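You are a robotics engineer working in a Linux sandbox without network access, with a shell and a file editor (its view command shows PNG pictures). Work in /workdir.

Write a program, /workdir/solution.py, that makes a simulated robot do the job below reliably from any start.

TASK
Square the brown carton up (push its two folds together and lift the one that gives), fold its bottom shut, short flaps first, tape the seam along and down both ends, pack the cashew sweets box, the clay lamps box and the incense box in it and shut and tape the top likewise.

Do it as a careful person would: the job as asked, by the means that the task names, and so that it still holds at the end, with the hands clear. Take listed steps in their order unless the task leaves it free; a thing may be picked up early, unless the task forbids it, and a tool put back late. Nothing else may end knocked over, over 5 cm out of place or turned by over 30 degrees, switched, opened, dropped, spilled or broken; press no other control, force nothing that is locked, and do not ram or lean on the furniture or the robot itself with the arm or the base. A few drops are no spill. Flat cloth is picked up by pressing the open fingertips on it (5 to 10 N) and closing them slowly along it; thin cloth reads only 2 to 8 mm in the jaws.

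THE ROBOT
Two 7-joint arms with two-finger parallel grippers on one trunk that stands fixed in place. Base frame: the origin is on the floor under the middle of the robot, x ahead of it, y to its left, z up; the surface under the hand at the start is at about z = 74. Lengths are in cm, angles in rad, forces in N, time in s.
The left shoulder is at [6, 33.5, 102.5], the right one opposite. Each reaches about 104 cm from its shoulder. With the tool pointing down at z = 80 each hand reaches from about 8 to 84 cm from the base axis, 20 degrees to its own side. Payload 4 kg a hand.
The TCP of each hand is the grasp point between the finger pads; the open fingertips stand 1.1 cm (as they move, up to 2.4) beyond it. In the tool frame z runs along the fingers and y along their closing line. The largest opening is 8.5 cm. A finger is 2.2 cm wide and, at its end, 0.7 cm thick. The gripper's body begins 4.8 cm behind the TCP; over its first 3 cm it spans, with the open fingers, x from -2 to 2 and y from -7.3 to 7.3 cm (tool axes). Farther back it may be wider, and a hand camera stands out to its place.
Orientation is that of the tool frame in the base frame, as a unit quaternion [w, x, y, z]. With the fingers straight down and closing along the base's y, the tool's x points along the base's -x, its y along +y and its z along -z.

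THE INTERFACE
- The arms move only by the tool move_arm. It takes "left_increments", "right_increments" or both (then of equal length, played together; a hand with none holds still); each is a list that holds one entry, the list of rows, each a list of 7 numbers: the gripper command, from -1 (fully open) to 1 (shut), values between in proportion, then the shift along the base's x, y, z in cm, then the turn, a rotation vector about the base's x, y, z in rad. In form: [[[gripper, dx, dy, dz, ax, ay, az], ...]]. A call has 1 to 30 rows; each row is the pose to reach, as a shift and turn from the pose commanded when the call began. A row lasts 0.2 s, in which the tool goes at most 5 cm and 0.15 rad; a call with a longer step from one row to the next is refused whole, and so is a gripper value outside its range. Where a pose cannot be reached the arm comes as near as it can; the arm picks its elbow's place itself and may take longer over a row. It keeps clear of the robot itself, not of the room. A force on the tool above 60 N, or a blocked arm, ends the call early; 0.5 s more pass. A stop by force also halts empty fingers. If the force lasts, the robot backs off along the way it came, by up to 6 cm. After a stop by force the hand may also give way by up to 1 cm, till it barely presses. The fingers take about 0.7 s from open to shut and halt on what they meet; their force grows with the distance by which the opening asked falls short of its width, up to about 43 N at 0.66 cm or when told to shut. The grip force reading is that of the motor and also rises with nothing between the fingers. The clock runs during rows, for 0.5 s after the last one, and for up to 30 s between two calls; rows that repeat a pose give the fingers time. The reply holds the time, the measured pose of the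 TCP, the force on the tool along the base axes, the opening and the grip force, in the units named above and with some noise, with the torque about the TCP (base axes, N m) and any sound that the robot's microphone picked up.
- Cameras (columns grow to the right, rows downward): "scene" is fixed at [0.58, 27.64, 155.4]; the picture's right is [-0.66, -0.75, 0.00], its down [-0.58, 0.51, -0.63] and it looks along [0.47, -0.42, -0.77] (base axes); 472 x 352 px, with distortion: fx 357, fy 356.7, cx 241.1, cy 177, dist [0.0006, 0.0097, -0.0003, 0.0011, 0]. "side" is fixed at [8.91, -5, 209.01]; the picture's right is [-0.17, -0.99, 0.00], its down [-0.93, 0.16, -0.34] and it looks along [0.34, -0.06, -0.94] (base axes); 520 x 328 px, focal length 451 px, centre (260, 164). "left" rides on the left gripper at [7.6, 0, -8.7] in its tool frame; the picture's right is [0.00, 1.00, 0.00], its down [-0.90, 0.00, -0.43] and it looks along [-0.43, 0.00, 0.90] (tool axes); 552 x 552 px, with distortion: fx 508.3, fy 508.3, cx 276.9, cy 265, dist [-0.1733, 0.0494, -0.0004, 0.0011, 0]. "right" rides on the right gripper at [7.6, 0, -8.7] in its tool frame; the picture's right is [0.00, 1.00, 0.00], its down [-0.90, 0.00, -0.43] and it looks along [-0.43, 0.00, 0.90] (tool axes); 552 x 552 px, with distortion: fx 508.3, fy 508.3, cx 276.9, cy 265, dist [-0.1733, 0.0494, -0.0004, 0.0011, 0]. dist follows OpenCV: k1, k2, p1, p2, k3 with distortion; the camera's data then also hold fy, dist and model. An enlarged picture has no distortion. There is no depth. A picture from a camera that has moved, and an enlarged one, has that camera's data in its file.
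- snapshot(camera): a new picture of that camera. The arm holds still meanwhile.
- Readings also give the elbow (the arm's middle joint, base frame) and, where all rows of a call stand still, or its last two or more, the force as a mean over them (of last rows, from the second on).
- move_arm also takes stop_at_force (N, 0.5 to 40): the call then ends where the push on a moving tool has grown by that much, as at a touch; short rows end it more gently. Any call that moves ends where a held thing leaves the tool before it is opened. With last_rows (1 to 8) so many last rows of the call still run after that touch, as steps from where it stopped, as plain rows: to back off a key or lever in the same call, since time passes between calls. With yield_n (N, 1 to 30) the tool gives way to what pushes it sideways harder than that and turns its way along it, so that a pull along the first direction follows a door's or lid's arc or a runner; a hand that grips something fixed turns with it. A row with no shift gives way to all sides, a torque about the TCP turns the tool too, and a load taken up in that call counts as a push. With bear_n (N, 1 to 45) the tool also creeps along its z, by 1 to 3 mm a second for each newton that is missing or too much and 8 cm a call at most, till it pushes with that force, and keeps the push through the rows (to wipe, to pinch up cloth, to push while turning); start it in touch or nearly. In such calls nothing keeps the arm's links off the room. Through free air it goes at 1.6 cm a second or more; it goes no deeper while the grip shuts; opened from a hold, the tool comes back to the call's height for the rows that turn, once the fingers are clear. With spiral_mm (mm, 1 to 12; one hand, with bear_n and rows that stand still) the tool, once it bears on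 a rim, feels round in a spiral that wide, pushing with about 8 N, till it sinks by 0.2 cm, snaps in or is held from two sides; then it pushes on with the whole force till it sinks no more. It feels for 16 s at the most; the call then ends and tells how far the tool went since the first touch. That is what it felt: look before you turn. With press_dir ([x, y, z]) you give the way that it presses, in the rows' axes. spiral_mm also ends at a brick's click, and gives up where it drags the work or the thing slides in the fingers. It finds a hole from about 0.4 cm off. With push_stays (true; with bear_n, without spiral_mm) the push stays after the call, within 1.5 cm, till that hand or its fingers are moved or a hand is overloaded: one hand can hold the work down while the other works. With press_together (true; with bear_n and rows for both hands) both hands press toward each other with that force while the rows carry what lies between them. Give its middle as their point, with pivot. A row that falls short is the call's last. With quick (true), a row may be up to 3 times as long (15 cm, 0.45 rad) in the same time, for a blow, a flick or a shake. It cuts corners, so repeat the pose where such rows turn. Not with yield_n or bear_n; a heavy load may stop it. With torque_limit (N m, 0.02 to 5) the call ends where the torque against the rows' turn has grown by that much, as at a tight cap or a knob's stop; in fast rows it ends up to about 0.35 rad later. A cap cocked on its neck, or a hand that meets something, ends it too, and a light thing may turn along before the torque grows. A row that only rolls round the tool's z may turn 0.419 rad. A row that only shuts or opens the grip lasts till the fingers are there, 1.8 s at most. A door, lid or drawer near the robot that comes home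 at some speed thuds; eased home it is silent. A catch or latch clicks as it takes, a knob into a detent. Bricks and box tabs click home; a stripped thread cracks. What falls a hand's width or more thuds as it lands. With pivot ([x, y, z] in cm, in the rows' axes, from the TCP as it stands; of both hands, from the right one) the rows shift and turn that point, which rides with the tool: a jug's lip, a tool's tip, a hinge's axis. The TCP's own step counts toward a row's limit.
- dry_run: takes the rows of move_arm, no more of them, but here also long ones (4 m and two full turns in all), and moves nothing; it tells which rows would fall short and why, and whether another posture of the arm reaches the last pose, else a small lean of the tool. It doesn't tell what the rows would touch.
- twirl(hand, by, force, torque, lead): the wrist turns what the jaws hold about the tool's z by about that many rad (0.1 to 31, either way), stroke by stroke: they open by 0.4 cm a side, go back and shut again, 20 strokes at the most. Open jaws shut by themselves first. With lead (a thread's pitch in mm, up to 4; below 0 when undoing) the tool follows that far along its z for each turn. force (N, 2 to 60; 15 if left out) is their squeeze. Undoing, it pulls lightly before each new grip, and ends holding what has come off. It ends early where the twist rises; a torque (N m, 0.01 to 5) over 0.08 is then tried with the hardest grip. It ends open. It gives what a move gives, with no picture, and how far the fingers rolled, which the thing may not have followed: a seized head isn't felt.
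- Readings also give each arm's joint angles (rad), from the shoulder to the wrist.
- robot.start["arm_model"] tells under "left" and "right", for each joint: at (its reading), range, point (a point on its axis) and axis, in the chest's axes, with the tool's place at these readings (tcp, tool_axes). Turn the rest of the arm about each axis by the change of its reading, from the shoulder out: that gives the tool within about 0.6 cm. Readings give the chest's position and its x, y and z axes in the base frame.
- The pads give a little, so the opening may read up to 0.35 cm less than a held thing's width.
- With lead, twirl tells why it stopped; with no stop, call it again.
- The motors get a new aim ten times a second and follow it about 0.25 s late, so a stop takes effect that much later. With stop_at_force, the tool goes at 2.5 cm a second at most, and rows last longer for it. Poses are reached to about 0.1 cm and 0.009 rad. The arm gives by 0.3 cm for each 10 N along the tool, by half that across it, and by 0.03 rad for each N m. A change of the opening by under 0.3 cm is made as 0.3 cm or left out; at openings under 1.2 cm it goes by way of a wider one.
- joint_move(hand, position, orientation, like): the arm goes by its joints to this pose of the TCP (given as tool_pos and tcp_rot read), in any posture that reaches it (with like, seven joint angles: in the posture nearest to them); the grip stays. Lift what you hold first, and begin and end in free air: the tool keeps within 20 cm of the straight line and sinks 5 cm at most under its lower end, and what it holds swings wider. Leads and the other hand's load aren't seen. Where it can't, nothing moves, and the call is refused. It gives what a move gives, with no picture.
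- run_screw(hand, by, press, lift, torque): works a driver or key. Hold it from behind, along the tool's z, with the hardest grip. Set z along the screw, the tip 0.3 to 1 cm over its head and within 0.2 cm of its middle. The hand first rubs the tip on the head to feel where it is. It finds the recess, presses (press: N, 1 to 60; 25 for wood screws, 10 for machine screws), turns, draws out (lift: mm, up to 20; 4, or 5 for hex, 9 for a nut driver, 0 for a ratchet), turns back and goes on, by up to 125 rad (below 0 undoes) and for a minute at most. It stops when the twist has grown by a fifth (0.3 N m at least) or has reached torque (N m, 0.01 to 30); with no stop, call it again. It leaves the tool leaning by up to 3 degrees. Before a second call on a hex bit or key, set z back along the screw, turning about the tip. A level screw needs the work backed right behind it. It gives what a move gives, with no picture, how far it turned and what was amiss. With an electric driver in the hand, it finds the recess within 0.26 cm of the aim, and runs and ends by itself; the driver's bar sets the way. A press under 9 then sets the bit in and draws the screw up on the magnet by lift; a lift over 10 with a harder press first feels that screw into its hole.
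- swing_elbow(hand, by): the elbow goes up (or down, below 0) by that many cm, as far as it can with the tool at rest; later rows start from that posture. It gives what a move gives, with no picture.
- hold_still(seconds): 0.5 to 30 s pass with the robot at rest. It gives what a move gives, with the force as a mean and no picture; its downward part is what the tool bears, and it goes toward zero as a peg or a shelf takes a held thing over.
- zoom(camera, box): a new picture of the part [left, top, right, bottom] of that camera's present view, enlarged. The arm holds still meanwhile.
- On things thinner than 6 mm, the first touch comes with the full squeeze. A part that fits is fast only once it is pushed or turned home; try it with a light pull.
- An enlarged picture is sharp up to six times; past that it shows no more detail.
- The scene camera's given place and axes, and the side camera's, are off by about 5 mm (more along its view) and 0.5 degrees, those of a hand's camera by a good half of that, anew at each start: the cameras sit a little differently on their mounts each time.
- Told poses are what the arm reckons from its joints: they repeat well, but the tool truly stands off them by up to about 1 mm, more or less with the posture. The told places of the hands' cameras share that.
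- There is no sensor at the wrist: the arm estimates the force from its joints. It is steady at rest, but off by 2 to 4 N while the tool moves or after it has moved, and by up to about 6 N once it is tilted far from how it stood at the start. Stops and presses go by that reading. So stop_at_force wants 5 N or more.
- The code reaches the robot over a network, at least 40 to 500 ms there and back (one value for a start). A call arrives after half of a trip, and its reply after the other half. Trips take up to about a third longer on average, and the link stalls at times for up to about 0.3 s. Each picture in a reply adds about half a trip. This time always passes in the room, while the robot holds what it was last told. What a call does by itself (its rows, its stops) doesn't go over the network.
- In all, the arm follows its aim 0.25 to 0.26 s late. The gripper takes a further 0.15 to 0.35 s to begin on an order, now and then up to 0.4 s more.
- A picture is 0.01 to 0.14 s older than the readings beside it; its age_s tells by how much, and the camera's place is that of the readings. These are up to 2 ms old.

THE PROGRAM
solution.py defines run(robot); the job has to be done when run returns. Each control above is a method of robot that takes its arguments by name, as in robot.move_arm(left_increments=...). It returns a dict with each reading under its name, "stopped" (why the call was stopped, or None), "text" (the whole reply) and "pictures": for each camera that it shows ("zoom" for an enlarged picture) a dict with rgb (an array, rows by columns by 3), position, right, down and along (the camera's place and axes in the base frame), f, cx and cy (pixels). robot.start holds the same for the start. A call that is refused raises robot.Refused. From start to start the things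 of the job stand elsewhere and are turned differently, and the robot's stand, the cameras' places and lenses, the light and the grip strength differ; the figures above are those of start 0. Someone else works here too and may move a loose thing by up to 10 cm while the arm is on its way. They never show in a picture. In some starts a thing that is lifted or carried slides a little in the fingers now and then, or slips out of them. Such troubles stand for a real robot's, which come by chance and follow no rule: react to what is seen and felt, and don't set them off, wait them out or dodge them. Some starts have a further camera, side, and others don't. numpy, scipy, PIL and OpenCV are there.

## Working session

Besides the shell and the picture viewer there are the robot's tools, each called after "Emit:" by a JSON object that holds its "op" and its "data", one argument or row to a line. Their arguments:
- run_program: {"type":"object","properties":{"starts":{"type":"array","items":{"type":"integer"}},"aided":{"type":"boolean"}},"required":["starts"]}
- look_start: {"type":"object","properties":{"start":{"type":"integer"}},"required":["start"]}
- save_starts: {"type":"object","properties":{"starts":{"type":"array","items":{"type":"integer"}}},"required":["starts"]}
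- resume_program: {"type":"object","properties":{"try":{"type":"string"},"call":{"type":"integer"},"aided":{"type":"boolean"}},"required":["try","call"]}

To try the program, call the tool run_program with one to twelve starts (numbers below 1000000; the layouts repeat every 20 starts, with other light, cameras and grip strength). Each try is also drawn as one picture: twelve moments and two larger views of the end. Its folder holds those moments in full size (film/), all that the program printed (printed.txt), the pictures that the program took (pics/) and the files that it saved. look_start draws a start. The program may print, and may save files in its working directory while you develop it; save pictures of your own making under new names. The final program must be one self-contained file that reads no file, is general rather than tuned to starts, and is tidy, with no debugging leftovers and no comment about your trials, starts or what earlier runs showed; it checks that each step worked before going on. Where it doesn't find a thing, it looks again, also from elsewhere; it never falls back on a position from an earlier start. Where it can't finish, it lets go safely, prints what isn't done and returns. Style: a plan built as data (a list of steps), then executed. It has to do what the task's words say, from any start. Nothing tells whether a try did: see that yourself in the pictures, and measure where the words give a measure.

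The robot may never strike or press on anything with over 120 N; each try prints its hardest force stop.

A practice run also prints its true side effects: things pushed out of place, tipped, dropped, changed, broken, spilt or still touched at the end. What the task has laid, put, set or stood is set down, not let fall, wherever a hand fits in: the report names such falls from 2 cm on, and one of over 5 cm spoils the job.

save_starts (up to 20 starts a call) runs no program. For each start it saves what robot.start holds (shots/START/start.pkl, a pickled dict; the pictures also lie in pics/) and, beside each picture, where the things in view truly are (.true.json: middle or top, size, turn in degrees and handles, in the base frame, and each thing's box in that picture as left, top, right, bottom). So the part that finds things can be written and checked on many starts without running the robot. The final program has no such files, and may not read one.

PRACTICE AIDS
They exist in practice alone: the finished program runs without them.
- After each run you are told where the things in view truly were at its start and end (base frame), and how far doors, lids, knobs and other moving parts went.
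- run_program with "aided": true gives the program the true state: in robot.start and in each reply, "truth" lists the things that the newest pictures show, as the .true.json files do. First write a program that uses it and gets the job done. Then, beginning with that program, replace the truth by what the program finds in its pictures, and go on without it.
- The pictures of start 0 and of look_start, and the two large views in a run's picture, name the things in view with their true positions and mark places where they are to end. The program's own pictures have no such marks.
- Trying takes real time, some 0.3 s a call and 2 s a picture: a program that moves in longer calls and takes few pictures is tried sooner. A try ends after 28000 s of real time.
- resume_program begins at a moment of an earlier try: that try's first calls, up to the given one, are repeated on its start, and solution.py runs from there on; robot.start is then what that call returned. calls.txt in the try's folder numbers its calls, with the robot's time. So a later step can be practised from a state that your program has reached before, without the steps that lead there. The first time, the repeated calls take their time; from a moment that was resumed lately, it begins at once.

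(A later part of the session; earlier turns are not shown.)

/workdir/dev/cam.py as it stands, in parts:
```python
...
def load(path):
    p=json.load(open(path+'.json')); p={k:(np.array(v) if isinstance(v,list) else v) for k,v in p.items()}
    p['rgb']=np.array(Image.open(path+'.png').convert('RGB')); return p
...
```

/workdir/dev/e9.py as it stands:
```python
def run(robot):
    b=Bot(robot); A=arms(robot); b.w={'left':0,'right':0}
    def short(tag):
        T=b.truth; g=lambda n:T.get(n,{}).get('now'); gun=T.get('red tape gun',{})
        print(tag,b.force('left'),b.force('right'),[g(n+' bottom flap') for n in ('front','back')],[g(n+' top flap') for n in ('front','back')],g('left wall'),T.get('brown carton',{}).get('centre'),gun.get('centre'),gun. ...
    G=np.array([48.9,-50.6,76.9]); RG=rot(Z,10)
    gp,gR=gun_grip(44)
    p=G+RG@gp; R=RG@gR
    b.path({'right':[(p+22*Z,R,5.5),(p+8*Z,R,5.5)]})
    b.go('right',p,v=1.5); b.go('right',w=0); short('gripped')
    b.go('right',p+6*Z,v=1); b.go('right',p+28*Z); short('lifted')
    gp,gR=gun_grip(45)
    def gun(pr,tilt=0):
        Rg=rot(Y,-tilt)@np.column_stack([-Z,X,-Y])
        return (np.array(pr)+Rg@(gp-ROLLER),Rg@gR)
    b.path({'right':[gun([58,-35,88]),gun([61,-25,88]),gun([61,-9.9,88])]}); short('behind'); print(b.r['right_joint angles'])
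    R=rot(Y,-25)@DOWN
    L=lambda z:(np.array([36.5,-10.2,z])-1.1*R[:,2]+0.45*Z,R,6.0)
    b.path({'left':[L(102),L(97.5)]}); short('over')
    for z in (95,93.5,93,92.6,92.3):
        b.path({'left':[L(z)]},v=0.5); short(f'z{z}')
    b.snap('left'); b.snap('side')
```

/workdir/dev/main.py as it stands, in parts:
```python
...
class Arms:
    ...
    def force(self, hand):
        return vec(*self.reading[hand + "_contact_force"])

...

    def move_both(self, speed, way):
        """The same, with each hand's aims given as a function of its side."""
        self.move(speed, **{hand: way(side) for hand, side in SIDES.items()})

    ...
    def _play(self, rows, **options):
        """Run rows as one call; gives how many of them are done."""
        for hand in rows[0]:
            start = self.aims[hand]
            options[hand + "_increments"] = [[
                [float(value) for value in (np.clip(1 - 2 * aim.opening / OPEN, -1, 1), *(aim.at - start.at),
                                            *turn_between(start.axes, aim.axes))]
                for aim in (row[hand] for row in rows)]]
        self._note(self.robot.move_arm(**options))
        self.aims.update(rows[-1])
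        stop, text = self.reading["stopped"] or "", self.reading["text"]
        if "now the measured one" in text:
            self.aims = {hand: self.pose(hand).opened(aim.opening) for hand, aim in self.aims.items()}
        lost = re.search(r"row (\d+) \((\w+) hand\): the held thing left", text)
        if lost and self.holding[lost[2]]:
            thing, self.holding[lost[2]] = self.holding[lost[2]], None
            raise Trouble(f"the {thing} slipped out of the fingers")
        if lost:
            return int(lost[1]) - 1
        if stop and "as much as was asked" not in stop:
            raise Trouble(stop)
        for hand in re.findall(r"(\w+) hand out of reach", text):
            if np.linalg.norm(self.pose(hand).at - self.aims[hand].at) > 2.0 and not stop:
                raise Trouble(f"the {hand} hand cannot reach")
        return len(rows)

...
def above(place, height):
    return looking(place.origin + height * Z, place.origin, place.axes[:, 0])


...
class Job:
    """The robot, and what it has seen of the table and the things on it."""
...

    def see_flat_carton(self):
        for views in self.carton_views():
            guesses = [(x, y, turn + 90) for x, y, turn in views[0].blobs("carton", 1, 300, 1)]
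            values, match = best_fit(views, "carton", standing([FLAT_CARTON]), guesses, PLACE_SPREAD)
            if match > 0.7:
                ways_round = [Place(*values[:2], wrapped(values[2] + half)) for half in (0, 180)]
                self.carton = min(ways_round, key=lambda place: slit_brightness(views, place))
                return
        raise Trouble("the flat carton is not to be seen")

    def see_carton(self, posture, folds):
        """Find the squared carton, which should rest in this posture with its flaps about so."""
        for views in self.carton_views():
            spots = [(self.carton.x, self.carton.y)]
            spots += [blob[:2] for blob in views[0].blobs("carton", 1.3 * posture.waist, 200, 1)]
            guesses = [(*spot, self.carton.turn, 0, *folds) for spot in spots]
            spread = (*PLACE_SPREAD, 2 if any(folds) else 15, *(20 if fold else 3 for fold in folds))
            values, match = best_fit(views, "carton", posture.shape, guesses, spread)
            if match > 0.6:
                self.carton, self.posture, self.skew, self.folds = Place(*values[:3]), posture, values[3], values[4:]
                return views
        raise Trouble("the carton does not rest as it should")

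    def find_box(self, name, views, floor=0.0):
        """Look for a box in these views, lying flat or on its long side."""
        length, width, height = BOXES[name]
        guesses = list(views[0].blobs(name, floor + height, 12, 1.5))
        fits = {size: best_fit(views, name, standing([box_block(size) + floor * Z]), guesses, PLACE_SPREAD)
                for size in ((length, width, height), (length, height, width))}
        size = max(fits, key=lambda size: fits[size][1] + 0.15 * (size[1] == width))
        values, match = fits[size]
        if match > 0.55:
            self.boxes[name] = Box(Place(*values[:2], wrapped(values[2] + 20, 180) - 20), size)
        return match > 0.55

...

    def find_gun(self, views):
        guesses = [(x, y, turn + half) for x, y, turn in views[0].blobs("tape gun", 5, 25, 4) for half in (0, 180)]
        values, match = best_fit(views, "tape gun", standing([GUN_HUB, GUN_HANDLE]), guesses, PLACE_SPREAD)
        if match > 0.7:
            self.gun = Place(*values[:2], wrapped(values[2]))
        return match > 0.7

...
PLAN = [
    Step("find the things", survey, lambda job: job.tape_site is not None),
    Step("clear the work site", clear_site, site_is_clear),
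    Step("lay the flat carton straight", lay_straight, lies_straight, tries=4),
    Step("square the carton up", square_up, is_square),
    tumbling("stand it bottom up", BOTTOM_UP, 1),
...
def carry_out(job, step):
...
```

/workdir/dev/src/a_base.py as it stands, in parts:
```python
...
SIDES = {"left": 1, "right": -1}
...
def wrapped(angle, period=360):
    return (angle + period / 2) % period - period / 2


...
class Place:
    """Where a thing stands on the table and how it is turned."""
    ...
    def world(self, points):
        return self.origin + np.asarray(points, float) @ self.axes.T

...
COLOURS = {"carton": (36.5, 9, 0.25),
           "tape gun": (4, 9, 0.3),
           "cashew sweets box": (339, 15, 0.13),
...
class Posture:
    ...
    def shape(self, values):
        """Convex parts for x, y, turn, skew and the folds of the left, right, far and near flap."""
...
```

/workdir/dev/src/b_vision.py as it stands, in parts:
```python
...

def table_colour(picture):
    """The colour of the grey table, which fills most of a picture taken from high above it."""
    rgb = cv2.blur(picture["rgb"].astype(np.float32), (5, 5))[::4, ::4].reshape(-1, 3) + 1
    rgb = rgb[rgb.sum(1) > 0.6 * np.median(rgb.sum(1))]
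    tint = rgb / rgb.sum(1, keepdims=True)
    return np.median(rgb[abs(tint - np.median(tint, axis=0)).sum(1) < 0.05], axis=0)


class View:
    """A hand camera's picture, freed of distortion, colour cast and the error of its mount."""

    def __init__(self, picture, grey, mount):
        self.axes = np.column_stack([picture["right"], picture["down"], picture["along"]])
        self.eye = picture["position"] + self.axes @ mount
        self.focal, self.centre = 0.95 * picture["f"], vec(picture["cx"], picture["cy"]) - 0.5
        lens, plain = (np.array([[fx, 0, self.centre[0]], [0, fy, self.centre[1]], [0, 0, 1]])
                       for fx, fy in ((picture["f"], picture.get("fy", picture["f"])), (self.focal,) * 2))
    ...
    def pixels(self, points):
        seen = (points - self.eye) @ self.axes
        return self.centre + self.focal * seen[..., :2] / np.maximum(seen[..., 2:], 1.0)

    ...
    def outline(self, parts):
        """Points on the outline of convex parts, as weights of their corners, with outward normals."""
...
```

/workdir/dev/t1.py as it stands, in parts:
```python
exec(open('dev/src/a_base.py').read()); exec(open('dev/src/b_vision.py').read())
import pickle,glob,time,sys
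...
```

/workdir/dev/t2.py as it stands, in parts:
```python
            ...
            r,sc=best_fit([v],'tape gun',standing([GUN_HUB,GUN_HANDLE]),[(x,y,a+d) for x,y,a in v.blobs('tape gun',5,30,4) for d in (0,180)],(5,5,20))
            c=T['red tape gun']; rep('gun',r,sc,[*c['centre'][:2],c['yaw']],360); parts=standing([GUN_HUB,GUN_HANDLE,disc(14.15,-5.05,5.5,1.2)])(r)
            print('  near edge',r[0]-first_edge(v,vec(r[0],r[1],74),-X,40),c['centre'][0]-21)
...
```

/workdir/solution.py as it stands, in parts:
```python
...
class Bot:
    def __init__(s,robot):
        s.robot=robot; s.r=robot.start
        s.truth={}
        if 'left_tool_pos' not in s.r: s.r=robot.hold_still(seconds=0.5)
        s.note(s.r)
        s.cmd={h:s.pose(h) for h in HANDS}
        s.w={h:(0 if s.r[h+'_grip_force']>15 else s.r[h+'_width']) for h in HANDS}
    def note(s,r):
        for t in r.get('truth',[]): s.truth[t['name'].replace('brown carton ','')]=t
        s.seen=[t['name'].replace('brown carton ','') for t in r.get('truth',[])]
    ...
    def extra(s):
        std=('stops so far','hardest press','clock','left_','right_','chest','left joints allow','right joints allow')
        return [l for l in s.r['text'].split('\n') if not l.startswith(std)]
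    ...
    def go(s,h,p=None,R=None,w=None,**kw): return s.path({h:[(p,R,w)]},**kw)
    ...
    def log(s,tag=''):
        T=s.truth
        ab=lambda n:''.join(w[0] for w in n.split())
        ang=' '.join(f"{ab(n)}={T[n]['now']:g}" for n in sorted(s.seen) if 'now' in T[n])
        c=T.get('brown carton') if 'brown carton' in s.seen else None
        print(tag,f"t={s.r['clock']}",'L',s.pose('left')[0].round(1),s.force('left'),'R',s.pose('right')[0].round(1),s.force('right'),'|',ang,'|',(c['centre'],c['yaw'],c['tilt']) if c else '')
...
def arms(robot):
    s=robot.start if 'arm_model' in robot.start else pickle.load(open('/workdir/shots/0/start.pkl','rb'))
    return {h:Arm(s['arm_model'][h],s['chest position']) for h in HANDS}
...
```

```bash
cd /workdir && python3 - <<'E'
import re
p='dev/src/b_vision.py'; s=open(p).read()
a=s.index('def table_colour'); b=s.index('class View')
s=s[:a]+'''def table_colour(picture):
    """The colour of the grey table, the least warm of the large areas in a picture from above."""
    rgb = cv2.blur(picture["rgb"].astype(np.float32), (7, 7))[::4, ::4].reshape(-1, 3) + 1
    rgb = rgb[rgb.sum(1) > 0.6 * np.median(rgb.sum(1))]
    warmth = np.log(rgb[:, 0] / rgb[:, 2])
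    return np.median(rgb[abs(warmth - np.percentile(warmth, 20)) < 0.06], axis=0)


'''+s[b:]
open(p,'w').write(s)
E
cat > dev/wrap.py <<'E'


# ================================================================ development wrapper
import pickle, glob, traceback, sys
np.set_printoptions(precision=2, suppress=True, linewidth=250)
_log = None
def LOG(*a):
    global _log
    _log = _log or open('log.txt', 'w')
    print(*a, file=_log, flush=True)

def _ab(n): return ''.join(w[0] for w in n.replace('brown carton ', '').split())
def _v(a): return '(' + ','.join(f'{x:.1f}' for x in a) + ')'
def _i(a): return '(' + ','.join(f'{x:.0f}' for x in a) + ')'

class Proxy:
    def __init__(s, robot, n):
        s.robot, s.n, s.start, s.Refused, s.truth, s.seen = robot, n, robot.start, robot.Refused, {}, []
        s.note(robot.start); s.clock = 0; s.film = False
    def note(s, r):
        s.seen = [t['name'] for t in r.get('truth', [])]
        for t in r.get('truth', []): s.truth[t['name']] = t
    def state(s):
        T = s.truth
        out = ' '.join(f"{_ab(n)}={T[n]['now']:g}" for n in sorted(s.seen) if 'now' in T[n] and T[n]['now'] != 0)
        if 'brown carton' in s.seen:
            c = T['brown carton']; out += f" C{_v(c['centre'])}{c['yaw']:g},{c['tilt']:g}"
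        return out
    def __getattr__(s, name):
        def call(**kw):
            f = sys._getframe(1); who = []
            while f:
                if f.f_code.co_name not in ('_play', 'move', 'move_both', 'shift', 'grip', 'call', '<listcomp>', '<lambda>'):
                    who.append(f'{f.f_code.co_name}:{f.f_lineno}')
                f = f.f_back
            who = '<'.join(w for w in who[:2] if not w.startswith('attempt'))
            try:
                r = getattr(s.robot, name)(**kw)
            except s.Refused as e:
                LOG('   REFUSED', name, who, e); raise
            s.n += 1; s.note(r)
            if 'left_tool_pos' in r:
                s.clock = r['clock']
                hs = [h for h in SIDES if h + '_increments' in kw or np.linalg.norm(r[h + '_contact_force']) > 6]
                line = ' '.join(f"{h[0].upper()}{_v(r[h+'_tool_pos'])}F{_i(r[h+'_contact_force'])}w{r[h+'_width']:.1f}" for h in hs)
                warn = ''
                for h in SIDES:
                    q = r[h + '_joint angles']
                    if abs(q[5]) > 1.97 or abs(q[6]) > 2.9 or q[3] < 0.35 or q[3] > 2.45 or abs(r[h+'_elbow'][1]) > 52: warn += f" ?{h[0]}q{_v(q)}e{_i(r[h+'_elbow'])}"
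                std = ('stops so far', 'hardest press', 'clock', 'left_', 'right_', 'chest', 'left joints allow', 'right joints allow')
                ex = [l.replace('the force on the tool changed by as much as was asked', 'TOUCH').split('; the commanded')[0] for l in r['text'].split('\n') if l and not l.startswith(std)]
                LOG(f"{s.n} {r['clock']:.0f}s {who} {line} | {s.state()}{warn}", *(['!', *ex] if ex else []))
                if s.film and name == 'move_arm': s.shot()
            elif who.split(':')[0] != 'shot':
                LOG(f"{s.n} pic {kw.get('camera')}")
            return r
        return call
    def shot(s):
        s.snapshot(camera='scene')

def _watch(name, report):
    plain = getattr(Job, name)
    def watched(job, *a, **k):
        r = plain(job, *a, **k)
        try: LOG('   seen', name, report(job, job.robot.truth, r, *a))
        except KeyError: pass
        return r
    setattr(Job, name, watched)

def _p(p): return f'({p.x:.1f},{p.y:.1f},{p.turn:.1f})'
def _err(p, t, per=360): return '' if t is None else f" err({p.x-t['centre'][0]:.2f},{p.y-t['centre'][1]:.2f},{wrapped(p.turn-t['yaw'],per):.1f})"
def _flat(T):
    c = T.get('brown carton')
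    return c and {'centre': Place(*c['centre'][:2], c['yaw']).world([8.5, 0, 0]), 'yaw': c['yaw'] + 90}
_watch('see_flat_carton', lambda j, T, r: _p(j.carton) + _err(j.carton, _flat(T)))
_watch('see_carton', lambda j, T, r, *a: f'{_p(j.carton)} skew {j.skew:.1f} folds {_i(j.folds)}')
_watch('find_box', lambda j, T, r, n, *a: f'{n} {r} ' + (_p(j.boxes[n].place) + str(j.boxes[n].size) + _err(j.boxes[n].place, T.get(n), 180) if r else ''))
_watch('find_gun', lambda j, T, r, *a: f'{r} ' + (_p(j.gun) + _err(j.gun, T.get('red tape gun')) if r else ''))
_best_fit = best_fit
_fits = []
def best_fit(views, name, shape, guesses, spread):
    values, match = _best_fit(views, name, shape, guesses, spread)
    LOG('      fit', name, None if values is None else _v(values), f'{match:.2f}')
    if values is not None and name in ('carton', 'tape gun') or match < 0.55:
        ims = []
        for v in views:
            im = (v.rgb * 120).clip(0, 255).astype(np.uint8).copy()
            im[cv2.morphologyEx(v.masks[name], cv2.MORPH_GRADIENT, np.ones((2, 2))) > 0] = (255, 0, 255)
            if values is not None:
                parts = shape(values)
                for p in v.outline(parts)[0] @ v.pixels(np.vstack(parts)): cv2.circle(im, tuple(p.round().astype(int)), 1, (0, 255, 0), -1)
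            ims.append(im)
        cv2.imwrite(f'fit_{_fits[0].n:03d}_{_ab(name)}.jpg', np.hstack(ims)[..., ::-1])
    return values, match

def run(robot):
    first, state, n = 0, None, 0
    if RESUME:
        first, state, n = pickle.load(open(glob.glob(f'/workdir/runs/{RESUME[0]}*/state_{RESUME[1]:03d}.pkl')[0], 'rb'))
    robot = Proxy(robot, n); _fits.append(robot)
    job = Job(robot)
    kinds = {c.__name__: c for c in (Aim, Place, Posture, Box)}
    def pack_(o):
        if type(o) in kinds.values(): return ('@', type(o).__name__, {k: pack_(v) for k, v in o.__dict__.items()})
        return {k: pack_(v) for k, v in o.items()} if isinstance(o, dict) else o
    def unpack_(o):
        if isinstance(o, tuple) and len(o) == 3 and isinstance(o[0], str) and o[0] == '@': return kinds[o[1]](**unpack_(o[2]))
        return {k: unpack_(v) for k, v in o.items()} if isinstance(o, dict) else o
    if state:
        job.__dict__.update(unpack_(state[0])); job.arms.__dict__.update(unpack_(state[1]))
    if HOOK: HOOK(job)
    for number, step in enumerate(PLAN):
        if number < first: continue
        if number > LAST: break
        LOG(f'== {number} {step.name}')
        robot.film = number in FILM
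        try:
            ok = carry_out(job, step)
        except Exception:
            print(traceback.format_exc()[-900:]); ok = False
        if not ok:
            robot.shot()
            print(f'FAILED step {number} {step.name} at call {robot.n}, {robot.clock} s'); return
        pickle.dump((number + 1, (pack_({k: v for k, v in job.__dict__.items() if k not in ('robot', 'arms')}),
                                  pack_({k: v for k, v in job.arms.__dict__.items() if k not in ('robot', 'reading')})), robot.n),
                    open(f'state_{robot.n:03d}.pkl', 'wb'))
        LOG(f'   done {number} at call {robot.n}')
    print(f'done to step {min(LAST, len(PLAN) - 1)}, call {robot.n}, {robot.clock} s')

RESUME, LAST, FILM, HOOK, TRIES = None, 99, (), None, None
E
cat > dev/go.sh <<'E'
#!/bin/bash
# usage: go.sh "python settings" [extra files]
cd /workdir; cat dev/src/[a-h]_*.py > dev/main.py
S="$1"; shift
{ cat dev/main.py dev/wrap.py "$@"; echo "$S"; echo "if TRIES: PLAN = [replace(s, tries=TRIES) for s in PLAN]"; } > solution.py; python3 -m py_compile solution.py
E
chmod +x dev/go.sh
python3 - <<'E'
exec(open('/workdir/dev/src/a_base.py').read()); exec(open('/workdir/dev/src/b_vision.py').read())
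import pickle
np.set_printoptions(precision=2,suppress=True)
for s in range(20):
    S=pickle.load(open(f'/workdir/shots/{s}/start.pkl','rb'))
    print(s,[table_colour(S['pictures'][h]).round() for h in SIDES],end='; ' if s%2==0 else '\n')
E
dev/go.sh "LAST=4; FILM=(); TRIES=2"
```

```text
0 [array([112., 106., 101.], dtype=float32), array([116., 115., 114.], dtype=float32)]; 1 [array([106., 111., 110.], dtype=float32), array([122., 128., 129.], dtype=float32)]
2 [array([123., 119., 115.], dtype=float32), array([156., 156., 155.], dtype=float32)]; 3 [array([103., 105., 106.], dtype=float32), array([114., 112., 107.], dtype=float32)]
4 [array([123., 125., 125.], dtype=float32), array([112., 109., 110.], dtype=float32)]; 5 [array([107., 107., 100.], dtype=float32), array([117., 115., 110.], dtype=float32)]
6 [array([110., 111., 108.], dtype=float32), array([127., 121., 115.], dtype=float32)]; 7 [array([121., 121., 120.], dtype=float32), array([133., 135., 131.], dtype=float32)]
8 [array([130., 127., 122.], dtype=float32), array([149., 147., 140.], dtype=float32)]; 9 [array([122., 119., 114.], dtype=float32), array([120., 117., 114.], dtype=float32)]
10 [array([113., 109., 103.], dtype=float32), array([123., 119., 113.], dtype=float32)]; 11 [array([108., 107., 102.], dtype=float32), array([120., 119., 113.], dtype=float32)]
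12 [array([97., 95., 92.], dtype=float32), array([101., 104., 104.], dtype=float32)]; 13 [array([116., 118., 115.], dtype=float32), array([125., 127., 126.], dtype=float32)]
14 [array([140., 137., 132.], dtype=float32), array([120., 129., 131.], dtype=float32)]; 15 [array([115., 116., 112.], dtype=float32), array([179., 172., 162.], dtype=float32)]
16 [array([149., 123., 106.], dtype=float32), array([103., 117., 123.], dtype=float32)]; 17 [array([119., 119., 118.], dtype=float32), array([112., 116., 114.], dtype=float32)]
18 [array([126., 129., 127.], dtype=float32), array([116., 114., 111.], dtype=float32)]; 19 [array([85., 88., 89.], dtype=float32), array([108., 102.,  98.], dtype=float32)]
```

Emit:
{"op": "run_program", "data": {
  "starts": [13,0,5,8],
  "aided": true
}}

```text
start 13: the program ran to its end; ended at 183 s after 79 calls; force stops 0; side effects: none; picture: runs/029_start13/film.png
truly, at the start (base frame, cm): brown carton middle [46.5, -6.5, 74.2], turned -90.0 degrees; cashew sweets box middle [35.6, 21.0, 75.7], turned 167.0 degrees; brown carton inside top [42.0, -6.5, 82.8], turned -90.0 degrees; clay lamps box middle [47.0, 25.9, 75.9], turned 86.0 degrees; incense box middle [65.8, 23.6, 75.2], turned -157.0 degrees; brown carton back wall middle [46.5, -23.5, 75.2], turned to 178.0 degrees (shut 90.0, open 0.0); brown carton left wall middle [46.5, -3.0, 74.9], turned to 2.0 degrees (shut 90.0, open 0.0); brown carton back bottom flap middle [37.1, -23.5, 75.2], turned to 0.0 degrees (shut 90.0, open 0.0); brown carton front bottom flap middle [37.1, -6.5, 74.2], turned to 0.0 degrees (shut 90.0, open 0.0); brown carton left bottom flap middle [37.5, -3.0, 74.9], turned to 0.0 degrees (shut 90.0, open 0.0); brown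 carton back top flap middle [55.9, -23.5, 75.2], turned to 0.0 degrees (shut 90.0, open 0.0); brown carton front top flap middle [55.9, -6.5, 74.2], turned to 0.0 degrees (shut 90.0, open 0.0); brown carton left top flap middle [55.5, -3.0, 74.9], turned to 0.0 degrees (shut 90.0, open 0.0)
truly, at the end (base frame, cm): brown carton middle [38.2, -6.4, 87.6], turned -98.0 degrees; cashew sweets box middle [41.0, 30.5, 75.7], turned 91.0 degrees; brown carton inside top [46.8, -7.6, 92.1], turned -98.0 degrees; clay lamps box middle [49.9, 27.3, 75.9], turned 90.0 degrees; incense box middle [66.4, 22.7, 75.2], turned -180.0 degrees; brown carton right bottom flap middle [45.1, -19.7, 96.6], turned to 0.0 degrees (shut 90.0, open 0.0); brown carton left bottom flap middle [48.5, 4.5, 96.6], turned to -0.1 degrees (shut 90.0, open 0.0); brown carton front bottom flap middle [38.2, -6.4, 97.0], turned to 0.1 degrees (shut 90.0, open 0.0); brown carton back bottom flap middle [55.4, -8.8, 97.0], turned to -0.0 degrees (shut 90.0, open 0.0); brown carton right wall middle [45.1, -19.7, 87.6], turned to 89.9 degrees (shut 90.0, open 0.0); brown carton left wall middle [48.5, 4.5, 87.6], turned to 89.9 degrees (shut 90.0, open 0.0); brown carton back wall middle [55.4, -8.8, 87.6], turned to 90.1 degrees (shut 90.0, open 0.0); brown carton right top flap middle [45.1, -19.7, 78.7], turned to -0.1 degrees (shut 90.0, open 0.0); brown carton left top flap middle [48.5, 4.5, 78.7], turned to -0.0 degrees (shut 90.0, open 0.0); brown carton front top flap middle [38.2, -6.4, 78.3], turned to 0.0 degrees (shut 90.0, open 0.0); brown carton back top flap middle [55.4, -8.8, 78.3], turned to -0.0 degrees (shut 90.0, open 0.0)
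truly, parts that move: brown carton back wall turns from 90 (shut) to 0 (open) degrees: 178 at the start, 45.6 to 178 on the way, 90.1 at the end; brown carton left wall turns from 90 (shut) to 0 (open) degrees: 2 at the start, 2 to 134.4 on the way, 89.9 at the end; brown carton back bottom flap turns from 90 (shut) to 0 (open) degrees: 0 at the start, 0 to 0 on the way, -0 at the end; brown carton front bottom flap turns from 90 (shut) to 0 (open) degrees: 0 at the start, 0 to 0.1 on the way, 0.1 at the end; brown carton left bottom flap turns from 90 (shut) to 0 (open) degrees: 0 at the start, -0.1 to 0 on the way, -0.1 at the end; brown carton back top flap turns from 90 (shut) to 0 (open) degrees: 0 at the start, 0 to 0 on the way, -0 at the end; brown carton front top flap turns from 90 (shut) to 0 (open) degrees: 0 at the start, 0 to 0 on the way, 0 at the end; brown carton left top flap turns from 90 (shut) to 0 (open) degrees: 0 at the start, 0 to 0 on the way, -0 at the end
clear the work site: the left hand cannot reach
done to step 4, call 79, 181.7 s

start 0: the program ran to its end; ended at 139 s after 100 calls; force stops 0; side effects: none; picture: runs/029_start0/film.png
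truly, at the start (base frame, cm): brown carton middle [47.0, -16.0, 74.2], turned -76.0 degrees; cashew sweets box middle [37.5, 16.9, 75.7], turned -133.0 degrees; brown carton inside top [42.7, -17.1, 82.8], turned -76.0 degrees; clay lamps box middle [51.1, 7.3, 75.9], turned 71.0 degrees; incense box middle [65.8, 12.4, 75.2], turned 57.0 degrees; brown carton back wall middle [51.0, -32.6, 75.2], turned to 178.0 degrees (shut 90.0, open 0.0); brown carton back bottom flap middle [41.9, -34.8, 75.2], turned to 0.0 degrees (shut 90.0, open 0.0); brown carton back top flap middle [60.1, -30.3, 75.2], turned to 0.0 degrees (shut 90.0, open 0.0); brown carton front bottom flap middle [37.9, -18.3, 74.2], turned to 0.0 degrees (shut 90.0, open 0.0); brown carton left wall middle [46.2, -12.6, 74.9], turned to 2.0 degrees (shut 90.0, open 0.0); brown carton front top flap middle [56.1, -13.8, 74.2], turned to 0.0 degrees (shut 90.0, open 0.0); brown carton left bottom flap middle [37.4, -14.8, 74.9], turned to 0.0 degrees (shut 90.0, open 0.0); brown carton left top flap middle [54.9, -10.5, 74.9], turned to 0.0 degrees (shut 90.0, open 0.0); red tape gun middle [48.9, -60.6, 76.9], turned 10.0 degrees; carton leaflet middle [86.4, -24.2, 87.3], turned -80.0 degrees
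truly, at the end (base frame, cm): cashew sweets box middle [37.4, 20.5, 75.7], turned -180.0 degrees; brown carton inside top [40.9, -9.4, 82.8], turned -90.0 degrees; clay lamps box middle [51.0, 25.0, 75.9], turned 90.0 degrees; incense box middle [65.9, 18.8, 75.2], turned -90.0 degrees; brown carton left wall middle [45.3, -5.9, 74.9], turned to 2.0 degrees (shut 90.0, open 0.0); brown carton left top flap middle [54.3, -5.8, 74.9], turned to 0.0 degrees (shut 90.0, open 0.0); brown carton front top flap middle [54.7, -9.3, 74.2], turned to 0.1 degrees (shut 90.0, open 0.0); red tape gun middle [48.9, -60.6, 76.9], turned 10.0 degrees
truly, parts that move: brown carton back wall turns from 90 (shut) to 0 (open) degrees: 178 at the start, 166.6 to 178 on the way, 178 at the end; brown carton back bottom flap turns from 90 (shut) to 0 (open) degrees: 0 at the start, 0 to 0.3 on the way, 0.3 at the end; brown carton back top flap turns from 90 (shut) to 0 (open) degrees: 0 at the start, 0 to 0.2 on the way, -0 at the end; brown carton front bottom flap turns from 90 (shut) to 0 (open) degrees: 0 at the start, 0 to 0.2 on the way, 0.2 at the end; brown carton left wall turns from 90 (shut) to 0 (open) degrees: 2 at the start, 2 to 13.5 on the way, 2 at the end; brown carton front top flap turns from 90 (shut) to 0 (open) degrees: 0 at the start, 0 to 0.1 on the way, 0.1 at the end; brown carton left bottom flap turns from 90 (shut) to 0 (open) degrees: 0 at the start, 0 to 0 on the way, 0 at the end; brown carton left top flap turns from 90 (shut) to 0 (open) degrees: 0 at the start, 0 to 0 on the way, 0 at the end
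square the carton up: stopped in row 1 (left hand): the arm was blocked (hand on something outside); the commanded pose is now the measured one
square the carton up: the carton does not rest as it should
square the carton up: stopped in row 1 (left hand): the arm was blocked (hand on something outside); the commanded pose is now the measured one
square the carton up: the carton does not rest as it should
FAILED step 3 square the carton up at call 100, 138.1 s

start 5: the program ran to its end; ended at 43 s after 28 calls; force stops 0; side effects: none; picture: runs/029_start5/film.png
truly, at the start (base frame, cm): brown carton middle [40.8, -17.3, 74.2], turned -109.0 degrees; cashew sweets box middle [27.4, 13.7, 75.7], turned -60.0 degrees; brown carton inside top [36.6, -15.9, 82.8], turned -109.0 degrees; clay lamps box middle [37.4, 5.0, 75.9], turned -89.0 degrees; incense box middle [47.5, 12.6, 75.2], turned -105.0 degrees; brown carton front top flap middle [49.7, -20.4, 74.2], turned to 0.0 degrees (shut 90.0, open 0.0); brown carton left top flap middle [50.4, -17.0, 74.9], turned to 0.0 degrees (shut 90.0, open 0.0); carton leaflet middle [69.5, -20.3, 87.3], turned -107.0 degrees; brown carton back top flap middle [44.1, -36.5, 75.2], turned to 0.0 degrees (shut 90.0, open 0.0); brown carton left wall middle [42.0, -14.0, 74.9], turned to 2.0 degrees (shut 90.0, open 0.0); brown carton back wall middle [35.2, -33.4, 75.2], turned to 178.0 degrees (shut 90.0, open 0.0); brown carton left bottom flap middle [33.5, -11.1, 74.9], turned to 0.0 degrees (shut 90.0, open 0.0); brown carton right top flap middle [42.5, -39.7, 74.5], turned to -0.0 degrees (shut 90.0, open 0.0); brown carton right wall middle [34.0, -36.7, 74.5], turned to 2.0 degrees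 (shut 90.0, open 0.0); brown carton front bottom flap middle [31.9, -14.3, 74.2], turned to 0.0 degrees (shut 90.0, open 0.0); brown carton back bottom flap middle [26.3, -30.3, 75.2], turned to 0.0 degrees (shut 90.0, open 0.0)
truly, at the end (base frame, cm): brown carton middle [40.8, -17.3, 74.2], turned -109.0 degrees; cashew sweets box middle [27.4, 13.7, 75.7], turned -60.0 degrees; brown carton inside top [36.6, -15.9, 82.8], turned -109.0 degrees; clay lamps box middle [37.4, 5.0, 75.9], turned -89.0 degrees; incense box middle [47.5, 12.6, 75.2], turned -105.0 degrees
truly, parts that move: brown carton front top flap turns from 90 (shut) to 0 (open) degrees: 0 at the start, 0 to 0 on the way, 0 at the end; brown carton left top flap turns from 90 (shut) to 0 (open) degrees: 0 at the start, 0 to 0 on the way, 0 at the end; brown carton back top flap turns from 90 (shut) to 0 (open) degrees: 0 at the start, 0 to 0 on the way, 0 at the end; brown carton left wall turns from 90 (shut) to 0 (open) degrees: 2 at the start, 2 to 2 on the way, 2 at the end; brown carton back wall turns from 90 (shut) to 0 (open) degrees: 178 at the start, 178 to 178 on the way, 178 at the end; brown carton left bottom flap turns from 90 (shut) to 0 (open) degrees: 0 at the start, 0 to 0 on the way, 0 at the end; brown carton right top flap turns from 90 (shut) to 0 (open) degrees: -0 at the start, -0 to -0 on the way, -0 at the end; brown carton right wall turns from 90 (shut) to 0 (open) degrees: 2 at the start, 2 to 2 on the way, 2 at the end
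clear the work site: the left hand cannot reach
clear the work site: the cashew sweets box is not between the fingers
FAILED step 1 clear the work site at call 28, 42.5 s

start 8: the program ran to its end; ended at 151 s after 100 calls; force stops 0; side effects: none; picture: runs/029_start8/film.png
truly, at the start (base frame, cm): brown carton middle [57.7, -19.6, 74.2], turned -78.0 degrees; cashew sweets box middle [45.3, 2.2, 75.7], turned -39.0 degrees; brown carton inside top [53.3, -20.6, 82.8], turned -78.0 degrees; clay lamps box middle [48.7, 17.5, 75.9], turned 151.0 degrees; incense box middle [67.1, 9.6, 75.2], turned -179.0 degrees; brown carton back bottom flap middle [52.2, -38.3, 75.2], turned to 0.0 degrees (shut 90.0, open 0.0); brown carton back wall middle [61.3, -36.2, 75.2], turned to 178.0 degrees (shut 90.0, open 0.0); brown carton right bottom flap middle [53.3, -41.6, 74.5], turned to -0.0 degrees (shut 90.0, open 0.0); brown carton right wall middle [62.1, -39.7, 74.5], turned to 2.0 degrees (shut 90.0, open 0.0); brown carton front bottom flap middle [48.5, -21.7, 74.2], turned to 0.0 degrees (shut 90.0, open 0.0); brown carton left bottom flap middle [48.1, -18.2, 74.9], turned to 0.0 degrees (shut 90.0, open 0.0); brown carton left wall middle [56.9, -16.2, 74.9], turned to 2.0 degrees (shut 90.0, open 0.0); brown carton back top flap middle [70.5, -34.2, 75.2], turned to 0.0 degrees (shut 90.0, open 0.0); brown carton right top flap middle [70.9, -37.7, 74.5], turned to -0.0 degrees (shut 90.0, open 0.0); brown carton front top flap middle [66.8, -17.6, 74.2], turned to 0.0 degrees (shut 90.0, open 0.0); brown carton left top flap middle [65.7, -14.3, 74.9], turned to 0.0 degrees (shut 90.0, open 0.0)
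truly, at the end (base frame, cm): cashew sweets box middle [47.5, 32.5, 75.7], turned 0.0 degrees; brown carton inside top [47.9, -12.7, 82.8], turned -90.0 degrees; clay lamps box middle [49.0, 22.0, 75.9], turned -180.0 degrees; incense box middle [68.4, 20.5, 75.2], turned -180.0 degrees; brown carton left wall middle [52.4, -9.2, 74.9], turned to 2.0 degrees (shut 90.0, open 0.0); brown carton left bottom flap middle [43.4, -9.1, 74.9], turned to 0.1 degrees (shut 90.0, open 0.0); brown carton front bottom flap middle [43.0, -12.6, 74.2], turned to 0.1 degrees (shut 90.0, open 0.0); brown carton right wall middle [52.2, -33.2, 74.5], turned to 2.0 degrees (shut 90.0, open 0.0)
truly, parts that move: brown carton back bottom flap turns from 90 (shut) to 0 (open) degrees: 0 at the start, 0 to 0.1 on the way, 0.1 at the end; brown carton back wall turns from 90 (shut) to 0 (open) degrees: 178 at the start, 178 to 178 on the way, 178 at the end; brown carton right bottom flap turns from 90 (shut) to 0 (open) degrees: -0 at the start, -0.1 to -0 on the way, 0 at the end; brown carton right wall turns from 90 (shut) to 0 (open) degrees: 2 at the start, 2 to 2.1 on the way, 2 at the end; brown carton front bottom flap turns from 90 (shut) to 0 (open) degrees: 0 at the start, 0 to 0.1 on the way, 0.1 at the end; brown carton left bottom flap turns from 90 (shut) to 0 (open) degrees: 0 at the start, 0 to 0.1 on the way, 0.1 at the end; brown carton left wall turns from 90 (shut) to 0 (open) degrees: 2 at the start, 2 to 2.1 on the way, 2 at the end; brown carton back top flap turns from 90 (shut) to 0 (open) degrees: 0 at the start, 0 to 0.1 on the way, 0.1 at the end
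square the carton up: the folds are not between the hands
square the carton up: the carton does not rest as it should
square the carton up: the fingertips do not reach the table beside the folds
square the carton up: the carton does not rest as it should
FAILED step 3 square the carton up at call 100, 149.7 s
```

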